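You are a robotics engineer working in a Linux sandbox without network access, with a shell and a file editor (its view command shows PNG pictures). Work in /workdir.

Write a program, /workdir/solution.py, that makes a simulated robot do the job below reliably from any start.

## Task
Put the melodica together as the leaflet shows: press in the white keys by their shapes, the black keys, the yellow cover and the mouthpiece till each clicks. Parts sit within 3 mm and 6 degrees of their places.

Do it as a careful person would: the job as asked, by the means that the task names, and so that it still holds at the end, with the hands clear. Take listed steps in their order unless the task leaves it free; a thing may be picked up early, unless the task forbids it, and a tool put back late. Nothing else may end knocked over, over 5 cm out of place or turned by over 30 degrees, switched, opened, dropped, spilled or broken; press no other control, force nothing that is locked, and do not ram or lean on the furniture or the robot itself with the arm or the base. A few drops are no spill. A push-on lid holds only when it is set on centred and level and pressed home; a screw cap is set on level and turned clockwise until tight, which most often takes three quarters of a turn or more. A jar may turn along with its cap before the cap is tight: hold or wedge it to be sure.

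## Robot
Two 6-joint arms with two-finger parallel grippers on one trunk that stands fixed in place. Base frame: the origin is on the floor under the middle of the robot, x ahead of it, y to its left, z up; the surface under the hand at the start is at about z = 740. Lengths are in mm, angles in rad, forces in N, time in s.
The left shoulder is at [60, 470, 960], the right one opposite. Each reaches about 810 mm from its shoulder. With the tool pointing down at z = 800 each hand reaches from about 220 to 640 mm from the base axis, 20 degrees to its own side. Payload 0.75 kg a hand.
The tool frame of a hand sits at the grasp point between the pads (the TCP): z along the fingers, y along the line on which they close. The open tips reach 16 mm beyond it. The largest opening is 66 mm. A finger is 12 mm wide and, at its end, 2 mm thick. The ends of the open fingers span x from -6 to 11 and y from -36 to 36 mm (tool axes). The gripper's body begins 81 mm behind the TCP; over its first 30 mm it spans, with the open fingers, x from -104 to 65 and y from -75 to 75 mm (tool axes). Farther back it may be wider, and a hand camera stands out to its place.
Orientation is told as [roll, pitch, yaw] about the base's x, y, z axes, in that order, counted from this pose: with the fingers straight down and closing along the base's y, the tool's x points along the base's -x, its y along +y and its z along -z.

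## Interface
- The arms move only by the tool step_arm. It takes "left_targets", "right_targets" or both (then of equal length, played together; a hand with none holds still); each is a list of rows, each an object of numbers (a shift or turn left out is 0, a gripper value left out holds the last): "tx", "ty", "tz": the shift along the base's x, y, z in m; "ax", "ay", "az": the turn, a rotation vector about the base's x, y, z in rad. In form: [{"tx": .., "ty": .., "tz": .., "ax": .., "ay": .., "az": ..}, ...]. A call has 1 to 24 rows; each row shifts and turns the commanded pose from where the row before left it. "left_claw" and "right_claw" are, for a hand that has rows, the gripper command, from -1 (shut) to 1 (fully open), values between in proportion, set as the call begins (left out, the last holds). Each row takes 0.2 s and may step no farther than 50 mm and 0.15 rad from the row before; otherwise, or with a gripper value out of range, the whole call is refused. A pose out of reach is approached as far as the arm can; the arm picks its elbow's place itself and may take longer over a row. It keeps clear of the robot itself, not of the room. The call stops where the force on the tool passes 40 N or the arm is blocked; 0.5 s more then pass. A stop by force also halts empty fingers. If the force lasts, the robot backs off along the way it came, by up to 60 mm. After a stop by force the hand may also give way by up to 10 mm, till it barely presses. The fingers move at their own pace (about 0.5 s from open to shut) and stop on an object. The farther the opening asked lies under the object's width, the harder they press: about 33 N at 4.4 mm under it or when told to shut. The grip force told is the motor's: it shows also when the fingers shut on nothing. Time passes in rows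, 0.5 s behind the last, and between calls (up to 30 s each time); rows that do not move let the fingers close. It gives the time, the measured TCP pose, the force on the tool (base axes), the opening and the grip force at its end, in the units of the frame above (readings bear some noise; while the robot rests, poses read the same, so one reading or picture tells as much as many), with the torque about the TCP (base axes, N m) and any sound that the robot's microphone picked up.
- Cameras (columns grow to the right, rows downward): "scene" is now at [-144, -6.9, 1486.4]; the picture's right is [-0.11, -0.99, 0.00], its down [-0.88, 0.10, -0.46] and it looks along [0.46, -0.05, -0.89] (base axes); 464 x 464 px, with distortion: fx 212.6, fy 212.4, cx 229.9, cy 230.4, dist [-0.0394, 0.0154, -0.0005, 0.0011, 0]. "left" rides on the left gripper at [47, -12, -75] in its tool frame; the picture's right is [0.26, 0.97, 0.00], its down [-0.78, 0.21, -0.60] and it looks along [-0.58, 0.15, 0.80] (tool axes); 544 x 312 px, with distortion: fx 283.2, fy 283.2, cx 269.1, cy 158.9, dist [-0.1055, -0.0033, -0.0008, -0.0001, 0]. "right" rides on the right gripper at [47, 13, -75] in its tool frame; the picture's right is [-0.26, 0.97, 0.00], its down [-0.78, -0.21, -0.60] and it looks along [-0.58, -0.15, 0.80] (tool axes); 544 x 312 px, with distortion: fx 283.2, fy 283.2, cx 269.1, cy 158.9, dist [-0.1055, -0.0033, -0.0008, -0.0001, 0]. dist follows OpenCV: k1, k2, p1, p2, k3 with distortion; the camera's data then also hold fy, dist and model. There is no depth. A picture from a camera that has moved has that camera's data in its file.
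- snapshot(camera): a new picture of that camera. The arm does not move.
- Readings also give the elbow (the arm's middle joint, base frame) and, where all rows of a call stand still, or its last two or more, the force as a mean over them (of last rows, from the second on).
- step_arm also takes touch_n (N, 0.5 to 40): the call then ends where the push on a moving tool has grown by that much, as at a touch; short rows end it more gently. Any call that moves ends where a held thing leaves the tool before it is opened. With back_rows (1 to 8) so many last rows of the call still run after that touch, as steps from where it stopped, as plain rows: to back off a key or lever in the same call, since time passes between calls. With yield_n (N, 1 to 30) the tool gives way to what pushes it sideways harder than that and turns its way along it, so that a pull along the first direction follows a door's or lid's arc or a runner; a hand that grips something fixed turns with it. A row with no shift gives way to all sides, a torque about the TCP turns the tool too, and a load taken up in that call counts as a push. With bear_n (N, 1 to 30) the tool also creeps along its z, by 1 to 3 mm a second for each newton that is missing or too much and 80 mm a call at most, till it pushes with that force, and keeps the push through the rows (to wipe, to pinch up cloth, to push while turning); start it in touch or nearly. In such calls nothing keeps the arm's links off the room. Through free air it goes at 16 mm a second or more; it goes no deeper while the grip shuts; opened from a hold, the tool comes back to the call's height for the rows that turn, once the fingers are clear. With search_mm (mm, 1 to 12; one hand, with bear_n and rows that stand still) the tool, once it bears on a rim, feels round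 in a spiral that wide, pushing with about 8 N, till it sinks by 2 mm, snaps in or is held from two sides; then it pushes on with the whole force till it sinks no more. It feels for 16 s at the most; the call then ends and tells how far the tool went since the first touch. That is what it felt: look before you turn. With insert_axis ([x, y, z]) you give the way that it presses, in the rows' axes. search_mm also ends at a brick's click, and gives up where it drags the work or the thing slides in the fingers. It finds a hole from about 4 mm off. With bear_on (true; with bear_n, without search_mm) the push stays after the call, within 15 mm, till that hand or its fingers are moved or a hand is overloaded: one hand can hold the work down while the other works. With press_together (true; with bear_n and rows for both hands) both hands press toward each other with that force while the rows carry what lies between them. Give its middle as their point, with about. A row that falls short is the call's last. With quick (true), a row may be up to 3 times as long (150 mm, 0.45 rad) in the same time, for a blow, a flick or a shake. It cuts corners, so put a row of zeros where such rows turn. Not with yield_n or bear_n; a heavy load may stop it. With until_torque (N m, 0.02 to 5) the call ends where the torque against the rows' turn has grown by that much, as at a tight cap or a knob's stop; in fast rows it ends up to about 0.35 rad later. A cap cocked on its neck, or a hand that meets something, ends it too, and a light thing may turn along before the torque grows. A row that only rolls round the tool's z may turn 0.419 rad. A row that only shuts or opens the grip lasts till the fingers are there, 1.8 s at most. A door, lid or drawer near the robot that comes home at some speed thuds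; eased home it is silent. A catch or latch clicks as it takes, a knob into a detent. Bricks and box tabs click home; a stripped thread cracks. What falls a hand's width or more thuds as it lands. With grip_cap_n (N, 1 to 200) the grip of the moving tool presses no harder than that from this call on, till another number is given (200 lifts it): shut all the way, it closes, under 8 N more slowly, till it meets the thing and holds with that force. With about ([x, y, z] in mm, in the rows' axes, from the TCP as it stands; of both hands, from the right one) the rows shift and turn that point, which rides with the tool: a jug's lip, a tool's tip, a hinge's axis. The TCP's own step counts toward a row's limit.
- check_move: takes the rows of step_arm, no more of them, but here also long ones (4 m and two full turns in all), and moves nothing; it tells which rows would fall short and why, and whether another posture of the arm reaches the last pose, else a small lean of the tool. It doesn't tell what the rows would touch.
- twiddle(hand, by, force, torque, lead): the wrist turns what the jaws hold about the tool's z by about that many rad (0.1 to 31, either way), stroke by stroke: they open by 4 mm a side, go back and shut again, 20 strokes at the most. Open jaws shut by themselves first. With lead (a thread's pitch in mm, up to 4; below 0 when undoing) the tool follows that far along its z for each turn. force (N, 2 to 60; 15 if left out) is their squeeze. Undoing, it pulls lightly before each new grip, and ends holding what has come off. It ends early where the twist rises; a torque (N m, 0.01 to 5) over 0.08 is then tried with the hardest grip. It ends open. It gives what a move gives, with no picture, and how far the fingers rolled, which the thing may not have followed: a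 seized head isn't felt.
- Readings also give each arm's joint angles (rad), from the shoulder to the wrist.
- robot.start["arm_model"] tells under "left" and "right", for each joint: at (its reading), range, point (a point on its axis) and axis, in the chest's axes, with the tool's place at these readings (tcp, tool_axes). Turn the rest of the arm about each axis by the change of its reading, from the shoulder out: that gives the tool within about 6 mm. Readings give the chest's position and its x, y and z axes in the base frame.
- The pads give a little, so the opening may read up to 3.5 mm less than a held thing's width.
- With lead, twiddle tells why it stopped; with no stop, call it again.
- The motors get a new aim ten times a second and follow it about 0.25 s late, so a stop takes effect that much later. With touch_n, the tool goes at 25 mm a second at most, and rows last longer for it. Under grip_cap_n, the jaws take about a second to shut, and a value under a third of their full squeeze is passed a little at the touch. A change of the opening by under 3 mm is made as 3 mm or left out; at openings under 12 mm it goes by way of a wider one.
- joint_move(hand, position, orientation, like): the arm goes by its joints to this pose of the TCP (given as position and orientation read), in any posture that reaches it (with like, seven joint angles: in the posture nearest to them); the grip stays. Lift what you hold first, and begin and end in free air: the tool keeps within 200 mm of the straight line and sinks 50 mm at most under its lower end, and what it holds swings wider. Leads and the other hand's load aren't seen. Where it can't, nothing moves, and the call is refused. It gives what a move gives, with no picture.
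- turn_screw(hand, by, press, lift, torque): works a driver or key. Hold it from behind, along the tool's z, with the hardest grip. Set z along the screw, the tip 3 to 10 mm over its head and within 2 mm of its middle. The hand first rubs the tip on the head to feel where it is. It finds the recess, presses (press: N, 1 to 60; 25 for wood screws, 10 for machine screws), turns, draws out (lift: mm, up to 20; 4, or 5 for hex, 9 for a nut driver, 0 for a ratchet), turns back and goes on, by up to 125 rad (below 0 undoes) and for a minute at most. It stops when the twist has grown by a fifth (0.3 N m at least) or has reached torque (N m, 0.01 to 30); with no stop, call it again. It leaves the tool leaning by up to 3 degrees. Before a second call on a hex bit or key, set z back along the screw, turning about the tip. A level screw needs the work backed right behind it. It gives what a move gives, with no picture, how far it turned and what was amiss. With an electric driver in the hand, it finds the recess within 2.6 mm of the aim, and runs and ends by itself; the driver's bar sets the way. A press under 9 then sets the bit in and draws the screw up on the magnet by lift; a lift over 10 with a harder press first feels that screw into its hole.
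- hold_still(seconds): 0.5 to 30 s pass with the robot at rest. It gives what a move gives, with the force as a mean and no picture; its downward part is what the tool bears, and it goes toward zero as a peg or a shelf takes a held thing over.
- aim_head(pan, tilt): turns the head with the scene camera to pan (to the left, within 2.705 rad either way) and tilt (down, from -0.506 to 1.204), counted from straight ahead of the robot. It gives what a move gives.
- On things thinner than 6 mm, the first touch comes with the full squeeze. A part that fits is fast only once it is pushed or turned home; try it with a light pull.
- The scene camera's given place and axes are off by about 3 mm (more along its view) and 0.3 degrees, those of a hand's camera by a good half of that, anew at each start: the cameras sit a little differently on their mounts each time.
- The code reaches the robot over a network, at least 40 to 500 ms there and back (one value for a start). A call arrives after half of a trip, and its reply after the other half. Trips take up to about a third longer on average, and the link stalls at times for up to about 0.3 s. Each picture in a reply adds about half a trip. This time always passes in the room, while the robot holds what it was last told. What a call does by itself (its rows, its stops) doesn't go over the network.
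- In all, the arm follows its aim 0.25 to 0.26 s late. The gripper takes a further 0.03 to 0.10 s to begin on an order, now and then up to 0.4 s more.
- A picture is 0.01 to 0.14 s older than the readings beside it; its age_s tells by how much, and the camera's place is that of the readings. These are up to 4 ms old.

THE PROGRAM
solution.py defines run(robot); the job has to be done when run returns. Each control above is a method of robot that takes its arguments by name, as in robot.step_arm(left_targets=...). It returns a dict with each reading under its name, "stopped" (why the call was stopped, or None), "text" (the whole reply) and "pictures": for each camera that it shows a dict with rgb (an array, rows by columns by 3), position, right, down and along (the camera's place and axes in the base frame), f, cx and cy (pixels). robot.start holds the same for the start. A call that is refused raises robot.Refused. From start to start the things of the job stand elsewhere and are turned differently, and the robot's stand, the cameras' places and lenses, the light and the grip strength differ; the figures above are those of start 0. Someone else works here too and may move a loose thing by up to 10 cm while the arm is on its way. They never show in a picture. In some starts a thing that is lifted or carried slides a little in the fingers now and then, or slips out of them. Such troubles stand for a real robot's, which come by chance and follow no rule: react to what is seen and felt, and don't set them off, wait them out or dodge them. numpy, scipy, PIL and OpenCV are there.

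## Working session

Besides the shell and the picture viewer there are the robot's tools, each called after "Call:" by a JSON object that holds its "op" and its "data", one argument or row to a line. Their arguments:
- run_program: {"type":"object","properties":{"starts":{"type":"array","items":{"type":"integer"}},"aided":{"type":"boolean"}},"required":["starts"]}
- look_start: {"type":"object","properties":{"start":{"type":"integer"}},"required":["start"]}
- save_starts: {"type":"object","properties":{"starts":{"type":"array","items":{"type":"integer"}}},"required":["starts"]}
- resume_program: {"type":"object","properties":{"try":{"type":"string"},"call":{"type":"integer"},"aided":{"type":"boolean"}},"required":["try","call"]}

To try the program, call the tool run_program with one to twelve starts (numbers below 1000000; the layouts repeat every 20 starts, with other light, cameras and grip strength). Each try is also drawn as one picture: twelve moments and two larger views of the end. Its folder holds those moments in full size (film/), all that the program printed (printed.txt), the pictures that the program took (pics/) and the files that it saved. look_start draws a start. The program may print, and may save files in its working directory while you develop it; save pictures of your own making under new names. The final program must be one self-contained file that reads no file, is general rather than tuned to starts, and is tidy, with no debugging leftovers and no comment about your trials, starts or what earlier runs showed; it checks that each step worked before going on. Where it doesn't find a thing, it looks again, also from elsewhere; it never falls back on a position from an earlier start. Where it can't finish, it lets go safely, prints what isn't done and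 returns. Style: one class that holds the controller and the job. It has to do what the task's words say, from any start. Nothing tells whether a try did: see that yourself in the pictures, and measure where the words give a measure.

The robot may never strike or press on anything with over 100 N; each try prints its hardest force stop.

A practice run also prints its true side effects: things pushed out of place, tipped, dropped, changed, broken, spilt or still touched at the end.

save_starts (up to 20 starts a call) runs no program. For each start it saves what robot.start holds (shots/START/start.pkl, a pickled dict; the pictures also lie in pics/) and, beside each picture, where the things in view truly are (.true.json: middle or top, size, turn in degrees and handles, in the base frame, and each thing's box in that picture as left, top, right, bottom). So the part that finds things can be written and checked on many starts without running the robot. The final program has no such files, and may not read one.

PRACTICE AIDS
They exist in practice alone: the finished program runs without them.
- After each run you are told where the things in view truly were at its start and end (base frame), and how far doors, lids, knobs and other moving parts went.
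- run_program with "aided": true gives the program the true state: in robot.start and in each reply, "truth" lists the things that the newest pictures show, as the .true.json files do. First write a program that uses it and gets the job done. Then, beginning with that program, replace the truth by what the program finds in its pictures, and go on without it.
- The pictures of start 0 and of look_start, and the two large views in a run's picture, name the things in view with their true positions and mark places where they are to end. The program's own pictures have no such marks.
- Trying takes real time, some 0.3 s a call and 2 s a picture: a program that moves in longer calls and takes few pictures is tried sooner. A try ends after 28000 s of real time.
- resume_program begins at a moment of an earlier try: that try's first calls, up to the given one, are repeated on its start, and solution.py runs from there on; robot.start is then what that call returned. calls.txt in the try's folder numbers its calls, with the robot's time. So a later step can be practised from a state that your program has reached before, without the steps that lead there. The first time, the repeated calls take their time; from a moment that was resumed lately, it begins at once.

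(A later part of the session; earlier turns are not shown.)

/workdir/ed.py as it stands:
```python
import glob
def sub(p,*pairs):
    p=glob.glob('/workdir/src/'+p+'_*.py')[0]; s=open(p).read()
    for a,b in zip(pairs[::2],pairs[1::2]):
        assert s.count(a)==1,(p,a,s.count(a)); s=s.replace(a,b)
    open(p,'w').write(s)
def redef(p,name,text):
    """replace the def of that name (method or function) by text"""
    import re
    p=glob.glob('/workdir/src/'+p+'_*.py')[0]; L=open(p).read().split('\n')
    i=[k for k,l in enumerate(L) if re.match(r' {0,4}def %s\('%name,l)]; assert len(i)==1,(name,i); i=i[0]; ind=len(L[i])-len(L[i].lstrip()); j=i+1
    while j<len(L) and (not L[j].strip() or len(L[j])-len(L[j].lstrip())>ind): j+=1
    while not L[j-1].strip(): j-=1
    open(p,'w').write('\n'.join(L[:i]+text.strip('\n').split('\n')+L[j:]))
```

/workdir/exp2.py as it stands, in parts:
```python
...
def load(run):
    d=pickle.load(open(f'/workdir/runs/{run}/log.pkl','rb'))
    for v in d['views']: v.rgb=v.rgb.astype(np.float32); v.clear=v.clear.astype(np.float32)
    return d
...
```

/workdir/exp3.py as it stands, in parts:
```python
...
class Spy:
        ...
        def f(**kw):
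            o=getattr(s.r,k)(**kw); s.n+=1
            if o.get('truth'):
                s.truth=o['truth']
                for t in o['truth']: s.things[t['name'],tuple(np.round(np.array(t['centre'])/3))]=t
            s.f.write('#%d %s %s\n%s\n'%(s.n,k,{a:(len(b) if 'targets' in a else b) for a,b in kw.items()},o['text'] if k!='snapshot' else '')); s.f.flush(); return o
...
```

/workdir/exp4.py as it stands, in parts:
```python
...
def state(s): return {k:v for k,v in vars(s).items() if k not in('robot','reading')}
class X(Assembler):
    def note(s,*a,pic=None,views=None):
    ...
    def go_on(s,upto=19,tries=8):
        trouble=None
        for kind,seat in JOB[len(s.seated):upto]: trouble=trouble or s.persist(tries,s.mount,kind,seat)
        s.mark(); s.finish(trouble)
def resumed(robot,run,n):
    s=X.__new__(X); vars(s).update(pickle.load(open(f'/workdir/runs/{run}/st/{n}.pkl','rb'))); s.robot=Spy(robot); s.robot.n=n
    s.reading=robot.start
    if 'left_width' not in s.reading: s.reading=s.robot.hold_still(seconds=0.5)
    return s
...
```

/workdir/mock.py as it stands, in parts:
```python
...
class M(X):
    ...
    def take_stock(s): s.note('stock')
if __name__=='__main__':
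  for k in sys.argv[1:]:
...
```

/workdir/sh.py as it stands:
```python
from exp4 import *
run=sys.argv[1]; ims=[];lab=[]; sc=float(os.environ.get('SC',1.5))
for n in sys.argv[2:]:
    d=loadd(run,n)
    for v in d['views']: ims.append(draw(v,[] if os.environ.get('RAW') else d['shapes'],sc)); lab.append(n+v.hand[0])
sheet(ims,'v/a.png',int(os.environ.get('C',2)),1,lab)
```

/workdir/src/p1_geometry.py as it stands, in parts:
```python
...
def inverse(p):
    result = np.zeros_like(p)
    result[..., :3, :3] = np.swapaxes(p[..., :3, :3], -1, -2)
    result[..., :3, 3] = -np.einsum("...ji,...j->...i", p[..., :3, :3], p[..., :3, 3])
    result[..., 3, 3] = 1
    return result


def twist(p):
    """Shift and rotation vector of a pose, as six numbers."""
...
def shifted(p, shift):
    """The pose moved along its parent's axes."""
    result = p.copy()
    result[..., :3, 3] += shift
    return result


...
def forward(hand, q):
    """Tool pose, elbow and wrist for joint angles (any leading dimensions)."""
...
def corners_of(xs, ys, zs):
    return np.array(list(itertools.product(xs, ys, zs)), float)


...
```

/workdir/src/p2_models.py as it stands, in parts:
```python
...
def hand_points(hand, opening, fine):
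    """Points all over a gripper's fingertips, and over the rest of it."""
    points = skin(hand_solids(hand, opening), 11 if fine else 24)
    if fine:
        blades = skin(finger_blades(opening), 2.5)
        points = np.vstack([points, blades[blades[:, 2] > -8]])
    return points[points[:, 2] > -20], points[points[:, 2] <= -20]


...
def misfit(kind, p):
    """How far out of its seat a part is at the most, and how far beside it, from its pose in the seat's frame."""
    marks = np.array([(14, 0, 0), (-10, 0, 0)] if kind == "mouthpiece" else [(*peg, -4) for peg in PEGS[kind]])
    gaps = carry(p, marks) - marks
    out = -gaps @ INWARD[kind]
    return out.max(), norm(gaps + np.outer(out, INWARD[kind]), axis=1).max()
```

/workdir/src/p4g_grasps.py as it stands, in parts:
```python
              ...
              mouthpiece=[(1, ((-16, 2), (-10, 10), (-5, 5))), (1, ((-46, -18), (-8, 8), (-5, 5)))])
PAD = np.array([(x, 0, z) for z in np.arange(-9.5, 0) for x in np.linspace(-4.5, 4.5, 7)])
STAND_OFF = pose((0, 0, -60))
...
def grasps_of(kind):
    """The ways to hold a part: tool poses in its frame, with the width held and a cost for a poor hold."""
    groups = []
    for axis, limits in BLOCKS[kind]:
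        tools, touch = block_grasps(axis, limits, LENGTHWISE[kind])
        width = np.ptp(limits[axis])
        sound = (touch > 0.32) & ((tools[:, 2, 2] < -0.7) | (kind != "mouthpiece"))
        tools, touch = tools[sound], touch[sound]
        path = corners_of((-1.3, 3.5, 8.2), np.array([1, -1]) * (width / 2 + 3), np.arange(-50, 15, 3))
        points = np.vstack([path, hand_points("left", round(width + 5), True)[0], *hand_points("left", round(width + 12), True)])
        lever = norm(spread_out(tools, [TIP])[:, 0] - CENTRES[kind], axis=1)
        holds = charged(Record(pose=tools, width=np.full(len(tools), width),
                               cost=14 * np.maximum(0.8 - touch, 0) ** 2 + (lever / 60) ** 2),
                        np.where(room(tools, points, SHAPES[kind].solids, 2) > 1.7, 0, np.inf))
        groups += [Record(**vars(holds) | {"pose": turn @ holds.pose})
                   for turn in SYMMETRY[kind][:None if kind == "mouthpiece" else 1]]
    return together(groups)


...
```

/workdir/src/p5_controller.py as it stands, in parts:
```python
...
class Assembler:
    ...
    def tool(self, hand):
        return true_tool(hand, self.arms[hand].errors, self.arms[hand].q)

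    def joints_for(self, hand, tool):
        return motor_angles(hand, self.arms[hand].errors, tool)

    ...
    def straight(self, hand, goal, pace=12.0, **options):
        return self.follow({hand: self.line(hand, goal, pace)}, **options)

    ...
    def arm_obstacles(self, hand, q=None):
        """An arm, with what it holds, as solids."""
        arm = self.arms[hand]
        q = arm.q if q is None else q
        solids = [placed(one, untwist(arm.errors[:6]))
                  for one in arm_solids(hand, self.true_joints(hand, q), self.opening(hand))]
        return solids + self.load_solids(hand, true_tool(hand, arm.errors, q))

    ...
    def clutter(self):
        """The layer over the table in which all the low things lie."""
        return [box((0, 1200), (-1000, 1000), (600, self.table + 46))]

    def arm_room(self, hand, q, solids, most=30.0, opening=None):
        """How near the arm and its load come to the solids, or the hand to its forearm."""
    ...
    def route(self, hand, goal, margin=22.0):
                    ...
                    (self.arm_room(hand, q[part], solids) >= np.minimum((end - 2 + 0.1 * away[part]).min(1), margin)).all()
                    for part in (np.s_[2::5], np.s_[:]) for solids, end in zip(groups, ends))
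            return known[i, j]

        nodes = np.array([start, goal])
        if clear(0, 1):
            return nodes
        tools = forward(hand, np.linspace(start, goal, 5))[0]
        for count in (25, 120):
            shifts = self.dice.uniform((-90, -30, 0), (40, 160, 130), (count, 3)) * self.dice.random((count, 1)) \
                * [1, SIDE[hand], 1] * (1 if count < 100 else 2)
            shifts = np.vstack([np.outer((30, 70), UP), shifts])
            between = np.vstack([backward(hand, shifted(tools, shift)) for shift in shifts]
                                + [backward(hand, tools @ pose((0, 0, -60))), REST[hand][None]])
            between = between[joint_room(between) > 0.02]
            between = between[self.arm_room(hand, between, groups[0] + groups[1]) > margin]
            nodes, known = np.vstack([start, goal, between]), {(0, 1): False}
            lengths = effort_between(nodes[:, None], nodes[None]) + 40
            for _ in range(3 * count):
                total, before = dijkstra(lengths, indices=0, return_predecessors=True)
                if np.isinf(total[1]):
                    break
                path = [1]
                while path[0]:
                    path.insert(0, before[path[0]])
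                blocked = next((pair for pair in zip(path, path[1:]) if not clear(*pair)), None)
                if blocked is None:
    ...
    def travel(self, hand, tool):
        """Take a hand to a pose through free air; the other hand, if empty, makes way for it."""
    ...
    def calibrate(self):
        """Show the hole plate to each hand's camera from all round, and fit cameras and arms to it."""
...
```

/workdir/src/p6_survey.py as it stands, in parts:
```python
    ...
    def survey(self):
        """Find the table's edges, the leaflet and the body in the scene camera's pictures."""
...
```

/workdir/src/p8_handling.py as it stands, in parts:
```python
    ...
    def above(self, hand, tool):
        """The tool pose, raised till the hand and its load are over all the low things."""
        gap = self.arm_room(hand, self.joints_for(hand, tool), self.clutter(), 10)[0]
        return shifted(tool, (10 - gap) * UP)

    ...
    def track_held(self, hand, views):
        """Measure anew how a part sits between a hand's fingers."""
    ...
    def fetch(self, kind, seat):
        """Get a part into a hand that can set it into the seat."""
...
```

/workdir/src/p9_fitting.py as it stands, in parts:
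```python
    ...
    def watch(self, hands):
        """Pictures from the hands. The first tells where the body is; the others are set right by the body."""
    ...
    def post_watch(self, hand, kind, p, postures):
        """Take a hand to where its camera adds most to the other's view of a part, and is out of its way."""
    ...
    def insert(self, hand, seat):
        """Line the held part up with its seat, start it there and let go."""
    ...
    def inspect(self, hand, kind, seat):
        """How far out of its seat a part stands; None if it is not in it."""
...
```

```bash
cd /workdir && tail -12 v/mock2/trace.txt | cut -c1-200; cat > c2.py <<'EOF'
import mock
from mock import *
def drive(s,hand,corners):
    if corners is None:
        import inspect; f=inspect.currentframe().f_back; goal=f.f_locals.get('goal'); print(f.f_code.co_name,f.f_back.f_code.co_name,hand,s.arms[hand].q,goal,forward(hand,goal)[0][:3,3],forward(hand,goal)[0][:3,2],[s.arm_room(hand,[s.arms[hand].q,goal],g) for g in (s.fixtures,s.clutter(),s.arm_obstacles(OTHER[hand]),[])]); raise SystemExit
    X.drive(s,hand,corners)
M.drive=drive
exec(open('mock.py').read().split("if __name__=='__main__':")[1].replace('\n  ','\n'))
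EOF
python c2.py 2
```

```text
#710 t859 take left 0.90 100 [0.0 0.0 0.0 -0.0 0.0 0.0]
#713 t863 grip [0.0 0.0 0.0 -0.0 0.0 0.0] 19.80 21.00
#715 t865 held left 2 0.90 100 [0.0 -0.0 0.0 -0.0 0.0 -0.0]
#715 t865 CHAIN left 9.31 ([0.9 9.0 10.5] [-0.9 0.5 -0.0]) ([0.0 -24.0 13.3] [0.0 0.9 -0.5])
#717 t869 held left 2 0.90 100 [-0.0 0.0 0.0 0.0 -0.0 -0.0]
#718 t869 SETBACK there is no way for the right hand
#718 t869 CHAIN left 9.31 ([0.9 9.0 10.5] [-0.9 0.5 0.0]) ([0.0 -24.0 13.3] [0.0 0.9 -0.5])
#720 t871 held left 2 0.90 100 [-0.0 0.0 0.0 -0.0 -0.0 -0.0]
#721 t872 SETBACK there is no way for the right hand
#721 t872 CHAIN left 9.31 ([0.9 9.0 10.5] [-0.9 0.5 -0.0]) ([0.0 -24.0 13.3] [0.0 0.9 -0.5])
#723 t873 held left 2 0.90 100 [0.0 -0.0 0.0 -0.0 -0.0 -0.0]
#724 t874 SETBACK there is no way for the right hand
travel take right [ 0.74  0.83  1.07  0.04  0.86 -2.09] [ 1.49  0.54  1.44 -0.73  1.3  -0.75] [225.32  -6.83 917.23] [ 0.64 -0.08 -0.76] [array([30., 30.]), array([26.97, 30.  ]), array([25.43, 30.  ]), array([30., 30.])]
```

```bash
cd /workdir && cat > c2.py <<'EOF'
import mock
from mock import *
def drive(s,hand,corners):
    if corners is None:
        import inspect; f=inspect.currentframe().f_back; goal=f.f_locals.get('goal'); pickle.dump((state(s),s.reading,hand,goal),open('/workdir/v/noway.pkl','wb')); raise SystemExit
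    X.drive(s,hand,corners)
M.drive=drive
exec(open('mock.py').read().split("if __name__=='__main__':")[1].replace('\n  ','\n'))
EOF
python c2.py 2; cat > c3.py <<'EOF'
from exp4 import *
st,r,hand,goal=pickle.load(open('v/noway.pkl','rb')); s=X.__new__(X); vars(s).update(st); s.reading=r
o=OTHER[hand]; print(s.tool(o)[:3,3],s.tool(o)[:3,2],s.tool(hand)[:3,3],s.tool(hand)[:3,2])
for a,b in ((s.arms[hand].q,goal),(s.arms[hand].q,REST[hand]),(goal,REST[hand])):
    for g in (s.fixtures,s.clutter(),s.arm_obstacles(o)): print(s.arm_room(hand,np.linspace(a,b,20),g).round())
EOF
python c3.py
```

```text
[292.34  12.42 842.79] [-0.24 -0.63 -0.74] [513.93 -42.88 834.72] [ 0.28  0.28 -0.92]
[30. 30. 30. 30. 30. 30. 30. 30. 30. 30. 30. 30. 30. 30. 30. 30. 30. 30. 30. 30.]
[27. 29. 30. 30. 30. 30. 30. 30. 30. 30. 30. 30. 30. 30. 30. 30. 30. 30. 30. 30.]
[ 25.  11.   6.   5.  -9.  -5.  -5.  -9.  -9. -10. -12.  -9.  -5.  -7.  -9.  -1.  11.  18.  28.  30.]
[30. 30. 30. 30. 30. 30. 30. 30. 30. 30. 30. 30. 30. 30. 30. 30. 30. 30. 30. 30.]
[27. 30. 30. 30. 30. 30. 30. 30. 30. 30. 30. 30. 30. 30. 30. 30. 30. 30. 30. 30.]
[25. 30. 30. 30. 30. 30. 30. 30. 30. 30. 30. 30. 30. 30. 30. 30. 30. 30. 30. 30.]
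[30. 30. 30. 30. 30. 30. 30. 30. 30. 30. 30. 30. 30. 30. 30. 30. 30. 30. 30. 30.]
[30. 30. 30. 30. 30. 30. 30. 30. 30. 30. 30. 30. 30. 30. 30. 30. 30. 30. 30. 30.]
[30. 23. 27. 30. 30. 30. 30. 30. 30. 30. 30. 30. 30. 30. 30. 30. 30. 30. 30. 30.]
```

```bash
cd /workdir && python - <<'EOF'
from ed import *
sub('p5','for count in (25, 120):','for count in (0, 6, 12):',
'''(-90, -30, 0), (40, 160, 130), (count, 3)) * self.dice.random((count, 1)) \\
                * [1, SIDE[hand], 1] * (1 if count < 100 else 2)''','''(-120, -40, 0), (60, 200, 160), (count, 3)) * self.dice.random((count, 1)) \\
                * [1, SIDE[hand], 1]''',
'''REST[hand][None]])''','''*np.linspace([start, goal], REST[hand], 5)[1:]])''','for _ in range(3 * count):','for _ in range(400):')
EOF
(python mock.py 2 5 6 9 10 > v/a.txt 2>&1 & python mock.py 11 14 15 17 18 > v/b.txt 2>&1; wait; cat v/a.txt v/b.txt | cut -c1-400)
cat > solution.py <<'EOF'
import sys; sys.path.insert(0,'/workdir')
from exp4 import *
def run(robot):
    s=X(Spy(robot)); s.survey(); s.calibrate(); s.take_stock(); s.go_on(3,3)
EOF
```

```text
All parts are in place.
2 cpu 27 t 1064 calls 878 pics 282 ['#853 k18 the right camera cannot get at the seat', '']
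All parts are in place.
5 cpu 30 t 1212 calls 963 pics 302 ['#709 k14 there is no way for the right hand', '#907 k17 the right camera cannot get at the seat', '']
All parts are in place.
6 cpu 39 t 1087 calls 888 pics 286 
All parts are in place.
9 cpu 24 t 1163 calls 953 pics 296 
All parts are in place.
10 cpu 21 t 1130 calls 929 pics 294 ['#26 k0 there is no way for the right hand', '#326 k6 the left camera cannot get at the seat', '']
Stopped: no such part is within reach. Not in place: 1 x black key, 1 x cover, 1 x mouthpiece.
11 cpu 35 t 957 calls 761 pics 244 ['#759 k16 no such part is within reach', '#759 k16 no such part is within reach', '#759 k16 no such part is within reach', '']
All parts are in place.
14 cpu 24 t 1018 calls 860 pics 278 
Stopped: no such part is within reach. Not in place: 1 x black key, 1 x cover, 1 x mouthpiece.
15 cpu 25 t 929 calls 756 pics 242 ['#754 k16 no such part is within reach', '#754 k16 no such part is within reach', '#754 k16 no such part is within reach', '']
All parts are in place.
17 cpu 29 t 1112 calls 929 pics 292 
All parts are in place.
18 cpu 26 t 1153 calls 931 pics 294 
```

Call:
{"op": "run_program", "data": {
  "starts": [0,4],
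  "aided": true
}}

```text
start 0: the program ran to its end; ended at 624 s after 532 calls; force stops 0; side effects: none; picture: runs/021_start0/film.png
truly, at the start (base frame, mm): melodica body middle [430.0, -65.0, 758.0], turned -94.0 degrees; white melodica key middle [348.0, -378.0, 758.0], turned -90.0 degrees; white melodica key middle [348.0, -243.0, 758.0], turned -90.0 degrees; white melodica key middle [488.0, -333.0, 758.0], turned -90.0 degrees; white melodica key middle [373.0, -497.0, 750.0], turned 67.0 degrees; white melodica key middle [348.0, -288.0, 758.0], turned -90.0 degrees; white melodica key middle [488.0, -378.0, 758.0], turned -90.0 degrees; white melodica key middle [488.0, -243.0, 758.0], turned -90.0 degrees; white melodica key middle [348.0, -333.0, 758.0], turned -90.0 degrees; white melodica key middle [505.0, -489.0, 753.0], turned 12.0 degrees; white melodica key middle [488.0, -288.0, 758.0], turned -90.0 degrees; black melodica key middle [612.0, 443.0, 748.0], turned 76.0 degrees; black melodica key middle [567.0, 380.0, 762.0], turned -58.0 degrees; black melodica key middle [288.0, 209.0, 745.0], turned 2.0 degrees; black melodica key middle [531.0, 143.0, 745.0], turned 113.0 degrees; black melodica key middle [703.0, 405.0, 749.0], turned 40.0 degrees
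truly, at the end (base frame, mm): 
Stopped: the part did not find its seat. Not in place: 8 x white key, 7 x black key, 1 x cover, 1 x mouthpiece.

start 4: the program ran to its end; ended at 395 s after 234 calls; force stops 0; side effects: none; picture: runs/021_start4/film.png
truly, at the start (base frame, mm): melodica body middle [404.0, -94.0, 758.0], turned 81.0 degrees; white melodica key middle [295.0, -464.0, 758.0], turned -91.0 degrees; white melodica key middle [297.0, -329.0, 758.0], turned -91.0 degrees; white melodica key middle [435.0, -421.0, 758.0], turned -91.0 degrees; white melodica key middle [294.0, -509.0, 758.0], turned -91.0 degrees; white melodica key middle [296.0, -374.0, 758.0], turned -91.0 degrees; white melodica key middle [435.0, -466.0, 758.0], turned -91.0 degrees; white melodica key middle [437.0, -331.0, 758.0], turned -91.0 degrees; white melodica key middle [296.0, -419.0, 758.0], turned -91.0 degrees; white melodica key middle [464.0, -528.0, 758.0], turned 99.0 degrees; white melodica key middle [436.0, -376.0, 758.0], turned -91.0 degrees; black melodica key middle [307.0, 283.0, 745.0], turned 33.0 degrees; black melodica key middle [417.0, 281.0, 763.0], turned -98.0 degrees; black melodica key middle [369.0, 237.0, 747.0], turned -180.0 degrees; black melodica key middle [435.0, 108.0, 745.0], turned 69.0 degrees; black melodica key middle [448.0, 341.0, 750.0], turned 179.0 degrees
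truly, at the end (base frame, mm): melodica body middle [399.0, -100.0, 758.0], turned 80.0 degrees; white melodica key middle [294.0, -463.0, 758.0], turned -91.0 degrees; white melodica key middle [297.0, -328.0, 758.0], turned -91.0 degrees; white melodica key middle [435.0, -421.0, 758.0], turned -91.0 degrees; white melodica key middle [294.0, -508.0, 758.0], turned -91.0 degrees; white melodica key middle [296.0, -373.0, 758.0], turned -91.0 degrees; white melodica key middle [434.0, -466.0, 758.0], turned -91.0 degrees; white melodica key middle [397.0, -154.0, 766.0], turned 80.0 degrees; white melodica key middle [389.0, -196.0, 765.0], turned 80.0 degrees; white melodica key middle [393.0, -175.0, 766.0], turned 80.0 degrees; white melodica key middle [436.0, -376.0, 758.0], turned -91.0 degrees; black melodica key middle [307.0, 283.0, 745.0], turned 33.0 degrees; black melodica key middle [417.0, 281.0, 763.0], turned -98.0 degrees; black melodica key middle [369.0, 237.0, 747.0], turned -180.0 degrees; black melodica key middle [435.0, 108.0, 745.0], turned 69.0 degrees; black melodica key middle [448.0, 341.0, 750.0], turned 179.0 degrees
All parts are in place.
```

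```bash
cd /workdir; cut -c1-150 runs/021_start4/trace.txt | grep -v " body " | head -70
```

```text
#118 t197 stock
#118 t197 MARK 0 cpu 41.75
#118 t197 PICK L right [290.2 -421.2 763.0] [-0.0 -0.0 1.0] 5.77 ([-2.7 40.1 7.3] [0.0 -0.0 -1.0])
#121 t233 take right 0.93 64 [0.1 -0.5 -0.2 -0.0 -0.2 -0.2]
#124 t236 take right 0.89 135 [0.3 -0.1 -0.7 0.2 -0.9 -0.1]
#127 t241 grip [-0.4 -0.1 -0.2 -0.1 0.0 0.2] 13.80 14.85
#129 t243 held right 2 0.66 43 [0.1 0.0 0.0 -0.0 0.6 -0.0]
#129 t243 CHAIN right 2.62 ([-2.7 40.6 7.6] [0.0 0.0 -1.0])
#133 t252 held right 2 0.73 211 [-0.1 -0.0 0.1 -0.1 0.7 -0.1]
#133 t252   off (39.41 2.47) [-0.6 2.4 39.3 -0.2 -0.1 -0.1]
#136 t254 held right 2 0.82 207 [0.1 0.0 -0.1 -0.0 0.1 0.0]
#136 t254   off (16.39 1.12) [-0.2 1.1 16.4 0.1 -0.1 -0.1]
#137 t256   line (14.87 2.26)
#138 t258   line (15.02 0.41)
#141 t259 held right 2 0.82 208 [0.0 0.0 -0.2 -0.1 -0.8 0.1]
#141 t259   off (5.50 0.27) [0.1 0.2 5.0 0.8 -0.1 0.1]
#145 t264 inspect 0.90 237 5.36 0.22 [-0.1 0.0 5.0 0.5 0.1 -0.1]
#150 t273 push 11 0 [-1.9 -0.3 -0.5] None
#151 t276 push 17 0 [-2.7 1.7 -4.1] None
#152 t278 push 23 1 [-1.8 1.4 -5.3] None
#157 t286 inspect 0.97 205 -0.39 0.28 [-0.1 0.3 -0.5 0.1 0.2 -0.0]
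#157 t286 MARK 1 cpu 45.68
#157 t286 PICK M right [458.4 -533.6 762.7] [0.1 0.2 1.0] 1.15 ([0.0 4.8 4.7] [0.0 -0.0 -1.0])
#160 t293 take right 0.92 116 [0.3 1.5 0.0 1.2 -0.7 -1.2]
#163 t296 take right 0.87 227 [0.3 1.5 -0.0 1.8 -0.5 -1.0]
#166 t300 grip [0.5 0.5 0.7 -0.0 -0.2 -0.3] 8.20 9.40
#168 t302 held right 2 0.76 49 [0.9 0.1 0.6 0.1 -2.5 0.3]
#168 t302 CHAIN right 0.63 ([-0.1 4.4 4.5] [0.0 0.0 -1.0])
#173 t310 held right 2 0.80 217 [-1.8 -0.1 -0.4 -0.1 2.1 0.2]
#173 t310   off (40.98 0.94) [-0.1 -1.1 39.7 2.1 0.1 -0.3]
#176 t313 held right 2 0.83 208 [0.1 -0.0 0.0 -0.1 -0.1 -0.0]
#176 t313   off (16.59 0.65) [-0.2 0.6 16.5 -0.2 -0.0 -0.3]
#177 t315   line (14.14 1.05)
#178 t316   line (14.14 0.96)
#179 t317   line (15.42 0.99)
#180 t318   line (13.32 1.26)
#181 t319   line (13.68 1.72)
#182 t320   line (15.10 0.63)
#185 t322 held right 2 0.77 203 [-0.1 -0.0 -0.1 0.0 0.1 0.0]
#185 t322   off (5.53 0.57) [-0.0 -0.6 5.4 -0.1 -0.1 -0.1]
#186 t326 push 11 0 [-0.3 0.7 -0.4] None
#187 t328 push 17 1 [-1.8 2.0 -4.9] None
#191 t332 inspect 0.93 190 0.57 0.18 [0.2 0.1 0.4 0.3 0.2 0.0]
#191 t332 MARK 2 cpu 48.01
#191 t332 PICK R right [432.5 -335.5 762.9] [-0.0 -0.0 1.0] 1.19 ([2.7 4.8 4.7] [0.0 -0.0 -1.0])
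#194 t336 take right 0.89 103 [-0.2 -0.1 -0.1 -0.0 -0.3 0.1]
#197 t340 take right 0.86 210 [-0.1 -0.1 -0.2 0.2 -0.4 0.1]
#200 t344 grip [-0.1 -0.7 0.6 -0.1 -0.0 -0.1] 14.00 14.85
#202 t346 held right 2 0.71 59 [0.0 -0.0 -0.3 -0.0 -0.3 0.2]
#202 t346 CHAIN right 0.68 ([2.7 4.8 3.9] [0.0 -0.0 -1.0])
#207 t356 held right 2 0.71 219 [-0.0 0.0 -0.3 -0.1 0.8 0.1]
#207 t356   off (39.40 0.90) [-0.5 0.6 39.1 -0.5 -0.0 -0.3]
#210 t358 held right 2 0.71 204 [0.1 0.0 -0.3 0.0 -0.1 -0.0]
#210 t358   off (17.29 1.01) [0.4 0.9 17.1 0.3 -0.2 -0.2]
#211 t360   line (14.76 1.01)
#212 t362   line (14.77 0.78)
#213 t363   line (14.71 0.63)
#216 t364 held right 2 0.73 201 [0.0 0.0 -0.1 0.0 0.3 0.0]
#216 t364   off (5.06 0.22) [-0.1 -0.2 5.0 -0.2 -0.2 -0.0]
#217 t368 push 11 0 [-1.2 0.0 -0.1] None
#218 t370 push 17 0 [-2.5 1.5 -3.3] None
#222 t374 inspect 0.86 245 1.21 0.19 [-0.1 0.1 0.7 0.8 0.0 0.1]
#227 t382 push 11 1 [-1.1 0.4 -0.3] None
#232 t387 inspect 0.94 217 0.32 0.11 [-0.0 0.0 -0.1 0.7 -0.0 0.1]
#232 t387 MARK 3 cpu 50.66
```

```bash
cd /workdir && cat runs/021_start0/setbacks.txt; cut -c1-150 runs/021_start0/trace.txt | grep -v " body \| line " | head -90
```

```text
#202 k0 the part did not find its seat
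#278 k0 the part did not find its seat
#460 k2 the part did not find its seat
#465 k2 the part was not made out in the fingers
#525 k2 the part did not find its seat
#115 t164 stock
#115 t164 MARK 0 cpu 23.40
#115 t164 PICK L right [375.2 -494.4 755.7] [-0.0 0.0 1.0] 8.55 ([0.0 -18.1 8.7] [0.0 0.5 -0.9])
#118 t189 take right 0.89 107 [0.1 -0.0 0.0 0.2 -0.0 0.1]
#121 t192 take right 0.89 217 [0.2 -0.1 -0.2 -0.1 -0.4 -0.2]
#125 t197 grip [-0.3 -0.5 0.7 -0.2 0.1 0.1] 19.10 20.30
#127 t199 held right 2 0.88 79 [-0.3 0.1 0.5 -0.1 -0.8 -0.1]
#127 t199 CHAIN right 5.81 ([-0.1 -18.0 8.5] [-0.0 0.5 -0.9])
#132 t209 held right 2 0.75 191 [-0.3 0.0 -0.7 -0.2 1.3 0.0]
#132 t209   off (43.31 2.10) [-1.8 -0.9 42.6 1.1 0.0 0.2]
#135 t210 held right 2 0.77 196 [0.1 0.0 -0.4 -0.3 -0.5 0.0]
#135 t210   off (16.53 0.36) [0.2 -0.0 16.2 -0.5 -0.3 -0.2]
#141 t215 held right 2 0.78 194 [0.2 0.0 -0.1 -0.0 0.1 -0.0]
#141 t215   off (8.92 0.54) [-0.2 -0.5 8.7 0.4 0.2 0.1]
#142 t218 push 9 0 [-0.3 0.1 -0.1] None
#144 t218 held right 2 0.79 193 [-0.1 0.0 -0.1 -0.0 -0.0 -0.0]
#144 t218   off (8.99 0.83) [-0.3 -0.6 8.7 0.5 0.3 0.4]
#153 t226 held right 2 0.78 193 [0.0 -0.0 0.1 -0.1 -0.1 -0.1]
#153 t226   off (8.69 0.40) [-0.2 0.1 8.6 0.2 0.5 0.3]
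#154 t229 push 9 0 [0.1 0.1 -0.2] None
#156 t229 held right 2 0.78 193 [-0.0 0.0 -0.0 -0.0 0.0 -0.0]
#156 t229   off (8.64 0.77) [-0.3 0.2 8.5 0.2 0.7 0.6]
#162 t234 held right 2 0.82 192 [0.1 0.0 -0.0 0.1 0.0 0.0]
#162 t234   off (9.10 0.55) [-0.1 0.4 8.7 0.6 0.4 0.2]
#163 t237 push 9 0 [0.2 -0.1 0.2] None
#165 t237 held right 2 0.81 195 [0.1 0.0 -0.0 0.1 -0.0 0.1]
#165 t237   off (9.12 0.41) [-0.1 0.3 8.8 0.5 0.7 0.2]
#173 t244 held right 2 0.83 191 [-0.1 0.0 -0.0 0.0 0.0 0.0]
#173 t244   off (8.86 0.42) [-0.1 -0.3 8.6 0.3 0.5 0.2]
#174 t246 push 9 0 [-0.1 -0.1 -0.1] None
#176 t246 held right 2 0.82 190 [-0.1 0.0 -0.0 0.0 -0.0 0.0]
#176 t246   off (8.84 0.51) [-0.2 -0.4 8.6 0.3 0.7 0.2]
#182 t251 held right 2 0.74 188 [0.0 0.0 -0.1 -0.0 1.0 0.0]
#182 t251   off (10.88 2.35) [-1.4 1.8 9.9 1.6 0.4 0.0]
#187 t256 held right 2 0.79 186 [0.1 -0.0 0.0 -0.0 0.0 -0.0]
#187 t256   off (8.84 0.55) [-0.2 0.4 8.7 0.3 0.3 0.3]
#188 t258 push 9 0 [0.7 -0.4 0.3] None
#190 t258 held right 2 0.80 189 [0.1 -0.0 -0.1 0.1 -0.1 -0.0]
#190 t258   off (9.22 0.13) [-0.0 0.1 9.2 -0.0 0.4 -0.0]
#194 t261 held right 2 0.71 185 [-0.1 -0.0 0.1 -0.0 -0.2 0.0]
#194 t261   off (9.14 1.55) [-1.4 0.4 9.0 0.2 0.9 0.1]
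#201 t267 held right 2 0.78 185 [-0.1 -0.0 -0.1 0.0 -0.8 -0.2]
#201 t267   off (12.19 3.64) [-3.2 1.1 12.0 -0.3 0.8 0.4]
#202 t268 SETBACK the part did not find its seat
#203 t270 MARK 0 cpu 28.93
#203 t270 CHAIN right 10.66 ([-0.2 -17.3 7.3] [-0.0 0.5 -0.9])
#207 t273 held right 2 0.76 203 [-0.0 -0.0 0.0 -0.1 -0.2 -0.2]
#207 t273   off (41.44 0.64) [0.5 0.3 41.2 -0.3 -0.1 -0.1]
#210 t274 held right 2 0.82 186 [0.1 -0.0 0.0 -0.1 0.1 0.0]
#210 t274   off (14.90 0.71) [0.4 -0.6 14.8 -0.2 0.0 0.0]
#217 t280 held right 2 0.82 190 [0.1 -0.0 0.0 0.0 0.2 0.0]
#217 t280   off (9.14 0.57) [0.1 -0.6 8.8 0.6 0.1 0.1]
#218 t283 push 9 0 [-0.6 -0.2 0.7] None
#220 t283 held right 2 0.81 187 [-0.0 0.0 -0.1 0.0 0.0 0.1]
#220 t283   off (9.83 1.04) [-0.5 -0.8 9.5 0.6 0.2 0.3]
#229 t291 held right 2 0.76 185 [-0.0 -0.0 0.0 -0.0 1.1 0.0]
#229 t291   off (11.02 2.34) [-1.3 1.8 9.9 1.7 0.6 0.1]
#236 t297 held right 2 0.78 189 [0.1 0.0 0.0 0.0 0.1 0.0]
#236 t297   off (8.91 0.56) [-0.2 0.2 8.6 0.4 0.2 0.5]
#237 t300 push 9 0 [-1.0 0.9 2.9] None
#239 t300 held right 2 0.82 187 [0.1 0.0 -0.0 0.0 -0.2 -0.0]
#239 t300   off (11.65 1.40) [-0.7 0.9 11.5 0.2 0.2 0.5]
#248 t308 held right 2 0.76 189 [-0.1 0.0 -0.0 -0.1 1.1 0.0]
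#248 t308   off (10.93 1.81) [-1.2 1.2 9.8 1.7 0.1 0.0]
#253 t312 held right 2 0.80 188 [0.0 -0.0 0.1 0.0 0.0 -0.0]
#253 t312   off (8.87 1.10) [-0.1 -1.1 8.6 0.4 -0.0 0.3]
#254 t315 push 9 0 [0.3 -0.4 -0.1] None
#256 t315 held right 2 0.81 189 [0.0 -0.0 0.0 0.0 0.0 0.0]
#256 t315   off (8.94 1.21) [-0.1 -1.2 8.6 0.5 0.1 0.4]
#263 t321 held right 2 0.84 188 [0.2 -0.0 -0.2 0.2 -1.0 -0.2]
#263 t321   off (12.09 4.47) [-3.7 2.0 11.9 -0.2 0.5 0.4]
#267 t324 held right 2 0.83 187 [0.0 -0.0 -0.0 0.2 -0.0 -0.0]
#267 t324   off (9.08 0.59) [-0.0 -0.4 8.8 0.4 0.6 0.6]
#268 t327 push 9 0 [0.4 -0.7 0.4] None
#270 t327 held right 2 0.83 186 [-0.1 -0.0 0.0 0.2 -0.0 0.1]
#270 t327   off (9.35 1.17) [0.4 -1.0 9.1 0.3 0.8 0.5]
#274 t330 held right 2 0.83 187 [-0.0 -0.0 0.0 0.1 -0.1 -0.0]
#274 t330   off (9.20 0.71) [0.1 0.7 9.0 0.3 0.3 0.2]
#275 t332 push 9 0 [-0.3 -0.2 2.6] None
#277 t332 held right 2 0.82 186 [0.0 0.0 -0.1 -0.0 -0.1 -0.1]
#277 t332   off (11.90 0.86) [-0.5 0.5 11.8 0.1 0.2 0.3]
#278 t334 SETBACK the part did not find its seat
#279 t335 MARK 0 cpu 31.33
#279 t335 CHAIN right 15.70 ([-0.1 -17.6 7.0] [-0.0 0.5 -0.9])
#283 t338 held right 2 0.77 190 [-0.3 -0.0 0.2 -0.0 0.2 0.0]
#283 t338   off (41.21 0.79) [0.5 0.4 41.0 0.3 0.0 -0.2]
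#287 t341 held right 2 0.82 194 [0.4 -0.0 0.0 0.0 -0.2 -0.1]
#287 t341   off (16.71 1.02) [-0.8 0.6 16.5 -0.3 -0.1 0.1]
#293 t346 held right 2 0.76 194 [-0.0 -0.0 0.1 -0.0 0.1 -0.0]
#293 t346   off (8.84 1.15) [-0.2 -1.0 8.7 0.2 0.4 0.6]
```

```bash
cd /workdir && cut -c1-150 runs/021_start0/trace.txt | grep -v " body \| line \| held " | awk -F'[# ]' '$2>292 && $2<430' | head -70; python sh.py 021_start0 144 
```

```text
#293 t346   off (8.84 1.15) [-0.2 -1.0 8.7 0.2 0.4 0.6]
#294 t349 push 9 0 [-0.3 -0.5 1.9] None
#296 t349   off (10.18 1.71) [-1.0 -1.1 10.1 0.1 0.9 0.4]
#303 t355   off (8.85 0.63) [-0.3 -0.0 8.6 0.3 0.4 0.5]
#304 t358 push 9 0 [-1.4 -0.5 4.7] None
#306 t358   off (13.33 2.63) [-2.4 0.5 13.3 -0.1 0.8 0.2]
#312 t363   off (11.38 2.84) [-2.5 1.0 11.3 -0.0 0.7 0.2]
#317 t366   off (6.26 0.51) [0.3 0.4 5.9 0.6 0.2 -0.0]
#321 t371 inspect 0.40 224 4.56 0.12 [0.1 -0.0 4.1 -0.7 -0.0 -0.1]
#330 t385 push 11 0 [-3.1 -1.0 -3.1] None
#331 t388 push 17 1 [-2.3 -1.2 -6.2] None
#337 t394 inspect 0.97 234 -0.64 0.29 [-0.1 -0.2 -0.7 -0.1 -0.1 0.0]
#337 t394 MARK 1 cpu 33.24
#337 t394 PICK M right [506.8 -485.2 749.1] [0.0 -0.0 -1.0] 7.53 ([0.0 40.1 6.0] [0.0 0.7 0.7]) ([0.0 13.6 6.0] [0.0 0.5 -0.9])
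#340 t401 take right 0.88 87 [-0.8 -0.2 0.5 0.1 -0.2 -0.1]
#343 t404 take right 0.86 193 [-0.7 -0.1 0.3 0.2 -0.4 -0.3]
#347 t408 grip [0.2 1.2 -0.2 -0.2 -0.1 -0.0] 8.20 9.40
#349 t410 CHAIN right 6.53 ([0.0 39.5 6.6] [-0.0 0.7 0.7]) ([0.0 13.6 6.0] [0.0 0.5 -0.9])
#354 t419 take left 0.83 34 [0.4 0.1 0.8 1.3 0.4 -0.2]
#357 t422 take left 0.84 74 [0.6 0.2 0.9 1.5 0.0 -0.2]
#361 t427 grip [0.3 -0.1 0.3 0.0 -0.2 0.1] 8.60 9.40
#364 t430 CHAIN left 1.17 ([0.0 13.3 5.5] [0.0 0.5 -0.9])
#370 t443   off (40.68 2.31) [-0.0 -2.2 39.9 -1.3 -0.0 -0.2]
#373 t444   off (16.58 1.78) [0.5 -1.7 16.5 -0.0 0.0 -0.1]
#380 t450   off (10.87 2.74) [1.6 1.8 9.7 1.8 -0.3 0.5]
#385 t454   off (6.03 0.50) [0.3 0.3 5.9 -0.2 -0.1 0.2]
#386 t457 push 11 0 [-2.4 -2.0 -2.6] None
#387 t459 push 17 1 [-1.6 -2.4 -5.5] None
#391 t463 inspect 0.93 191 -0.22 0.15 [-0.1 -0.2 -0.3 0.2 -0.2 0.0]
#391 t463 MARK 2 cpu 38.22
#391 t463 PICK R right [489.8 -239.7 763.0] [0.0 -0.0 1.0] 4.52 ([2.7 13.6 7.3] [0.0 0.7 -0.7])
#394 t470 take right 0.78 117 [-0.9 -0.4 0.6 -0.1 -0.2 -0.1]
#397 t472 take right 0.86 227 [-0.6 -0.2 -0.2 0.3 0.1 -0.4]
#403 t479 grip [-2.1 0.2 0.1 -0.1 -0.3 0.2] 13.70 14.85
#405 t481 CHAIN right 2.63 ([2.8 9.1 9.2] [-0.0 0.7 -0.7])
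#411 t490   off (40.03 1.46) [-0.6 -1.2 39.7 -0.6 0.3 0.1]
#414 t493   off (17.37 1.01) [-0.7 -0.7 17.3 -0.1 0.2 -0.1]
#418 t496   off (12.80 2.00) [-1.3 1.7 10.6 -3.4 -0.3 0.2]
#424 t503   off (11.31 1.70) [-1.4 0.8 9.9 -2.2 -0.1 0.3]
```

View /workdir/v/a.png

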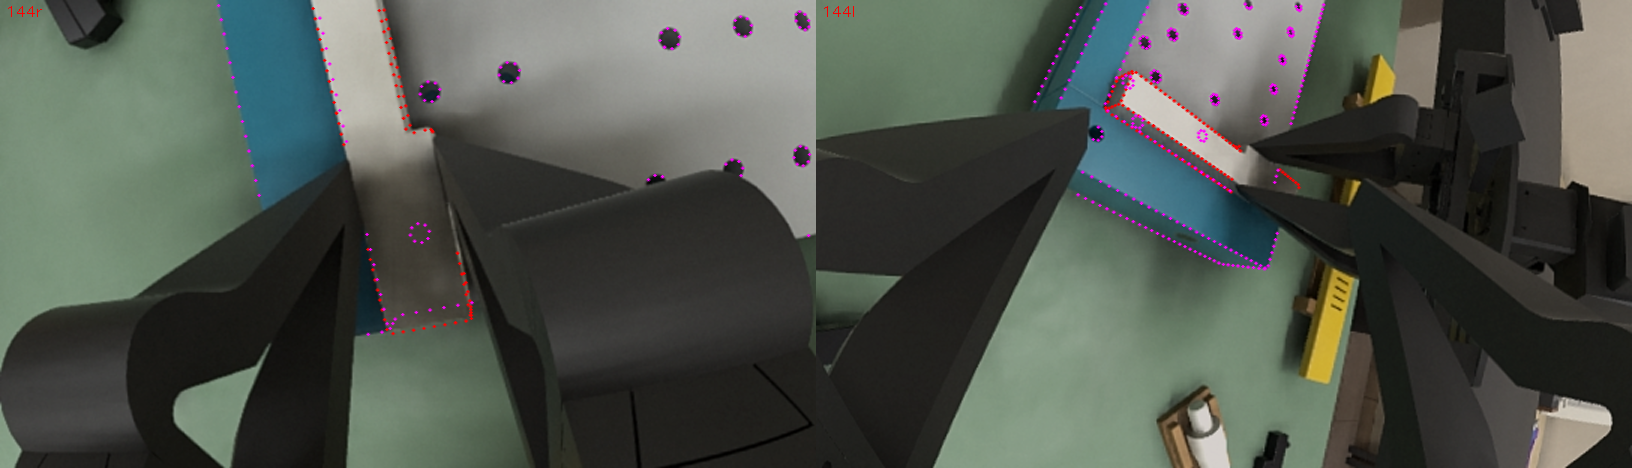

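```bash
cd /workdir && sed -n 416,417p runs/021_start0/calls.txt | cut -c1-200; cut -c1-150 runs/021_start0/trace.txt | grep -v " body \| held " | awk -F'[# ]' '$2>413 && $2<526' | sed 's/#[0-9]* t[0-9]* *//; s/line (//' | tr '\n' ' ' | sed 's/\] /]\n/g'
```

```text
416 496.4 s step_arm
417 496.4 s snapshot
off (17.37 1.01) [-0.7 -0.7 17.3 -0.1 0.2 -0.1]
13.83 0.32) off (12.80 2.00) [-1.3 1.7 10.6 -3.4 -0.3 0.2]
13.19 2.22) 13.29 1.50) 15.88 0.42) off (11.31 1.70) [-1.4 0.8 9.9 -2.2 -0.1 0.3]
15.19 0.96) 13.40 1.48) 16.10 1.01) 14.88 0.31) off (10.30 1.34) [-1.3 -0.0 9.4 -1.4 0.1 0.0]
14.52 1.08) 14.44 0.59) off (9.55 1.74) [-1.3 1.1 9.2 -0.6 0.3 0.1]
15.17 0.43) off (11.82 7.93) [-1.3 8.0 10.4 -2.3 0.3 0.1]
14.62 1.18) 13.46 1.08) 13.55 1.25) 14.28 1.46) 14.05 0.43) off (9.90 1.77) [-1.5 -0.1 9.3 -0.9 0.2 0.4]
12.89 1.13) 15.80 0.27) off (14.08 1.96) [-1.5 1.4 11.5 -4.1 0.2 0.2]
15.07 0.77) 15.20 0.91) 14.92 0.78) off (12.48 1.85) [-1.7 -0.1 12.3 -0.4 0.3 0.2]
SETBACK the part did not find its seat MARK 2 cpu 51.72 CHAIN right 9.63 ([2.9 2.9 8.9]
[-0.0 0.9 -0.4]) SETBACK the part was not made out in the fingers MARK 2 cpu 52.95 CHAIN right 9.64 ([2.9 2.9 8.9]
[-0.0 0.9 -0.4]) off (39.74 2.98) [2.6 -1.0 39.6 -0.2 -0.5 -0.2]
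off (18.08 3.07) [2.4 -1.4 17.7 0.6 -0.3 -0.5]
15.81 0.71) 15.33 0.22) off (8.34 1.90) [-1.7 -0.6 8.3 -0.0 0.0 0.2]
13.54 1.25) 13.75 1.04) 14.27 0.53) off (9.46 1.60) [-1.4 0.4 9.2 0.5 0.1 0.1]
13.07 0.68) 13.32 1.24) 15.43 0.33) off (9.14 1.49) [-1.4 0.3 9.0 0.2 0.0 0.1]
15.97 0.87) 15.94 0.94) 13.91 1.24) 13.86 0.15) off (13.89 4.94) [-4.3 1.5 13.1 1.3 0.5 0.5]
13.93 1.46) 15.31 1.19) 14.64 0.51) off (9.75 1.57) [-1.2 0.8 9.3 0.8 0.2 0.1]
13.74 0.74) 14.93 0.80) 14.93 0.81) off (9.61 1.23) [-1.0 0.4 9.4 -0.3 -0.1 -0.2]
15.26 1.76) 14.61 0.82) 15.04 0.87) 14.78 1.56) 14.56 0.52) off (9.33 1.16) [-1.1 -0.2 8.9 -0.7 0.1 0.1]
push 9 0 [0.0 0.3 0.1]
None off (9.58 0.46) [-0.4 -0.0 9.1 -0.7 -0.3 0.0]
16.75 1.25) 15.98 0.70) off (10.16 1.25) [-1.1 0.3 9.9 0.4 0.2 -0.1]
SETBACK the part did not find its seat MARK 2 cpu 61.00 
```

```bash
cd /workdir && python - <<'EOF'
import re
t=open('runs/021_start0/texts.txt').read().split('\n#')
for b in t:
    n=int(b.lstrip('#').split()[0])
    if 476<=n<=500 and 'step_arm' in b:
        g=lambda k:re.search(k+r': (.*)',b).group(1)
        print(n,re.search(r'targets.: (\d+)',b).group(1),g('right_position'),g('right_joint angles'),g('right_ft_force'))
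from exp4 import *
s=pickle.load(open('runs/021_start0/st/465.pkl','rb')) if os.path.exists('runs/021_start0/st/465.pkl') else pickle.load(open(sorted(glob.glob('runs/021_start0/st/4*.pkl'))[-1],'rb'))
for h in HANDS: print(s['arms'][h].drive[6:].reshape(4,6)*1000)
EOF
```

```text
478 3 [436.6, 10.5, 796.0] [1.199, 1.093, 0.0, 1.054, -1.293, 1.161, 2.066] [6.4, 17.4, -10.7]
479 2 [436.6, 10.4, 796.2] [1.199, 1.093, 0.0, 1.056, -1.293, 1.161, 2.065] [7.1, 17.7, -11.1]
480 2 [436.3, 9.4, 796.8] [1.199, 1.087, 0.0, 1.061, -1.288, 1.161, 2.059] [6.5, 16.8, -9.9]
481 4 [437.1, 11.1, 791.2] [1.199, 1.105, 0.0, 1.047, -1.297, 1.157, 2.072] [-6.4, -12.3, 10.4]
484 3 [436.2, 9.4, 795.1] [1.197, 1.091, 0.0, 1.059, -1.285, 1.159, 2.058] [2.8, 5.9, -7.5]
485 2 [435.9, 8.9, 795.3] [1.197, 1.091, 0.0, 1.056, -1.279, 1.162, 2.059] [1.6, 3.9, -4.9]
486 2 [436.3, 9.6, 797.4] [1.197, 1.086, 0.0, 1.056, -1.279, 1.162, 2.053] [1.3, 2.3, -7.4]
487 5 [437.2, 11.3, 791.1] [1.197, 1.105, 0.0, 1.045, -1.293, 1.157, 2.068] [-6.9, -14.2, 9.3]
490 3 [436.6, 10.6, 798.0] [1.197, 1.084, 0.0, 1.059, -1.286, 1.157, 2.059] [6.9, 17.4, -9.4]
491 2 [436.4, 9.2, 798.0] [1.197, 1.086, 0.0, 1.058, -1.283, 1.164, 2.063] [-3.5, -9.9, 4.3]
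492 2 [436.1, 9.0, 796.0] [1.197, 1.089, 0.0, 1.058, -1.283, 1.164, 2.059] [-5.6, -12.4, 5.7]
493 2 [436.4, 10.0, 795.9] [1.197, 1.089, 0.0, 1.058, -1.283, 1.159, 2.058] [4.1, 12.5, -9.0]
494 4 [438.9, 14.4, 794.6] [1.197, 1.108, 0.0, 1.03, -1.299, 1.159, 2.07] [-6.3, -15.0, 11.4]
497 3 [436.8, 11.5, 795.4] [1.197, 1.096, 0.0, 1.038, -1.267, 1.161, 2.046] [7.4, 17.9, -11.1]
498 2 [437.1, 11.3, 796.7] [1.196, 1.094, 0.0, 1.038, -1.267, 1.162, 2.046] [6.7, 16.4, -9.8]
499 2 [436.6, 9.8, 796.1] [1.196, 1.091, 0.0, 1.045, -1.267, 1.164, 2.053] [7.5, 17.9, -9.5]
500 4 [437.9, 12.1, 790.7] [1.196, 1.11, 0.0, 1.031, -1.281, 1.157, 2.065] [-6.1, -15.2, 10.7]
[[ 0.   -2.23 -3.86 -8.63 -2.12  0.  ]
 [ 2.62  4.94  7.19  3.17  2.57  2.3 ]
 [ 0.    1.38  0.1  -0.   -0.    0.  ]
 [-0.09 -0.07 -0.1  -0.02  0.15 -0.19]]
[[ 0.   -2.58 -3.57 -8.2  -0.27  0.  ]
 [ 2.35  7.85  6.97  2.69  1.88  2.  ]
 [ 0.    0.93 -0.4   0.    0.    0.  ]
 [-0.24 -1.52 -0.03 -0.06  1.16 -0.14]]
```

```bash
cd /workdir && python - <<'EOF'
from ed import *
sub('p2','''        points = np.vstack([points, blades[blades[:, 2] > -8]])''','''        pads = corners_of((-3, 0, 3, 6, 9.7), np.array([1, -1]) * (opening / 2 + 1.5), (11, 16))
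        points = np.vstack([points, blades[blades[:, 2] > -8], pads])''')
sub('p4g','''for z in np.arange(-9.5, 0) for x in np.linspace(-4.5, 4.5, 7)''','''for z in np.arange(-8.9, 0.5) for x in np.linspace(-5.5, 5.5, 7)''','touch > 0.32','touch > 0.29')
EOF
cat > solution.py <<'EOF'
import sys; sys.path.insert(0,'/workdir')
from exp4 import *
def run(robot):
    s=resumed(robot,'021_start0',391); kind,seat=JOB[2]; hand=s.fetch(kind,seat); held=s.arms[hand].held; cams=(hand,OTHER[hand]); a=s.arms[hand]
    goal=lambda out: s.body@shifted(seat,(0.25,-.3,out))@inverse(held.pose)
    def off():
        p=inverse(s.body@shifted(seat,(0.25,-.3,0)))@s.tool(hand)@held.pose; return p[2,3],misfit(kind,p)[1],twist(p)*U
    def measure(): s.track_held(hand,s.watch(cams))
    hover=s.above(hand,goal(15)); s.travel(hand,hover); s.post_watch(OTHER[hand],kind,goal(7)@held.pose,s.joints_for(hand,np.array([hover,goal(0)]))); measure()
    s.note('E q',a.q)
    def go(z,pace,free):
        g=s.joints_for(hand,goal(z)); q0=a.q; s.straight(hand,goal(z),pace,free=free); s.note('E %.1f'%z,off()[2],(g-q0)*1e3,(a.q-g)*1e3)
    for i in range(8):
        s.straight(hand,goal(36),10); go(18,6,True)
    s.note('E small')
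    for i in range(3):
        s.straight(hand,goal(36),10)
        for j in range(6): go(off()[0]-3,6,True)
    for i in range(6):
        s.note('E ratchet'); s.straight(hand,goal(30),10,free=False); measure(); go(15,6,True)
        for j in range(16):
            z,b,_=off()
            if z<6.8: break
            aim=z-3 if b<.9 else min(z+1,14.5); go(aim,6,aim>z or aim>12.5)
        measure(); s.note('E end',off()[2])
EOF
```

```text
(no output)
```

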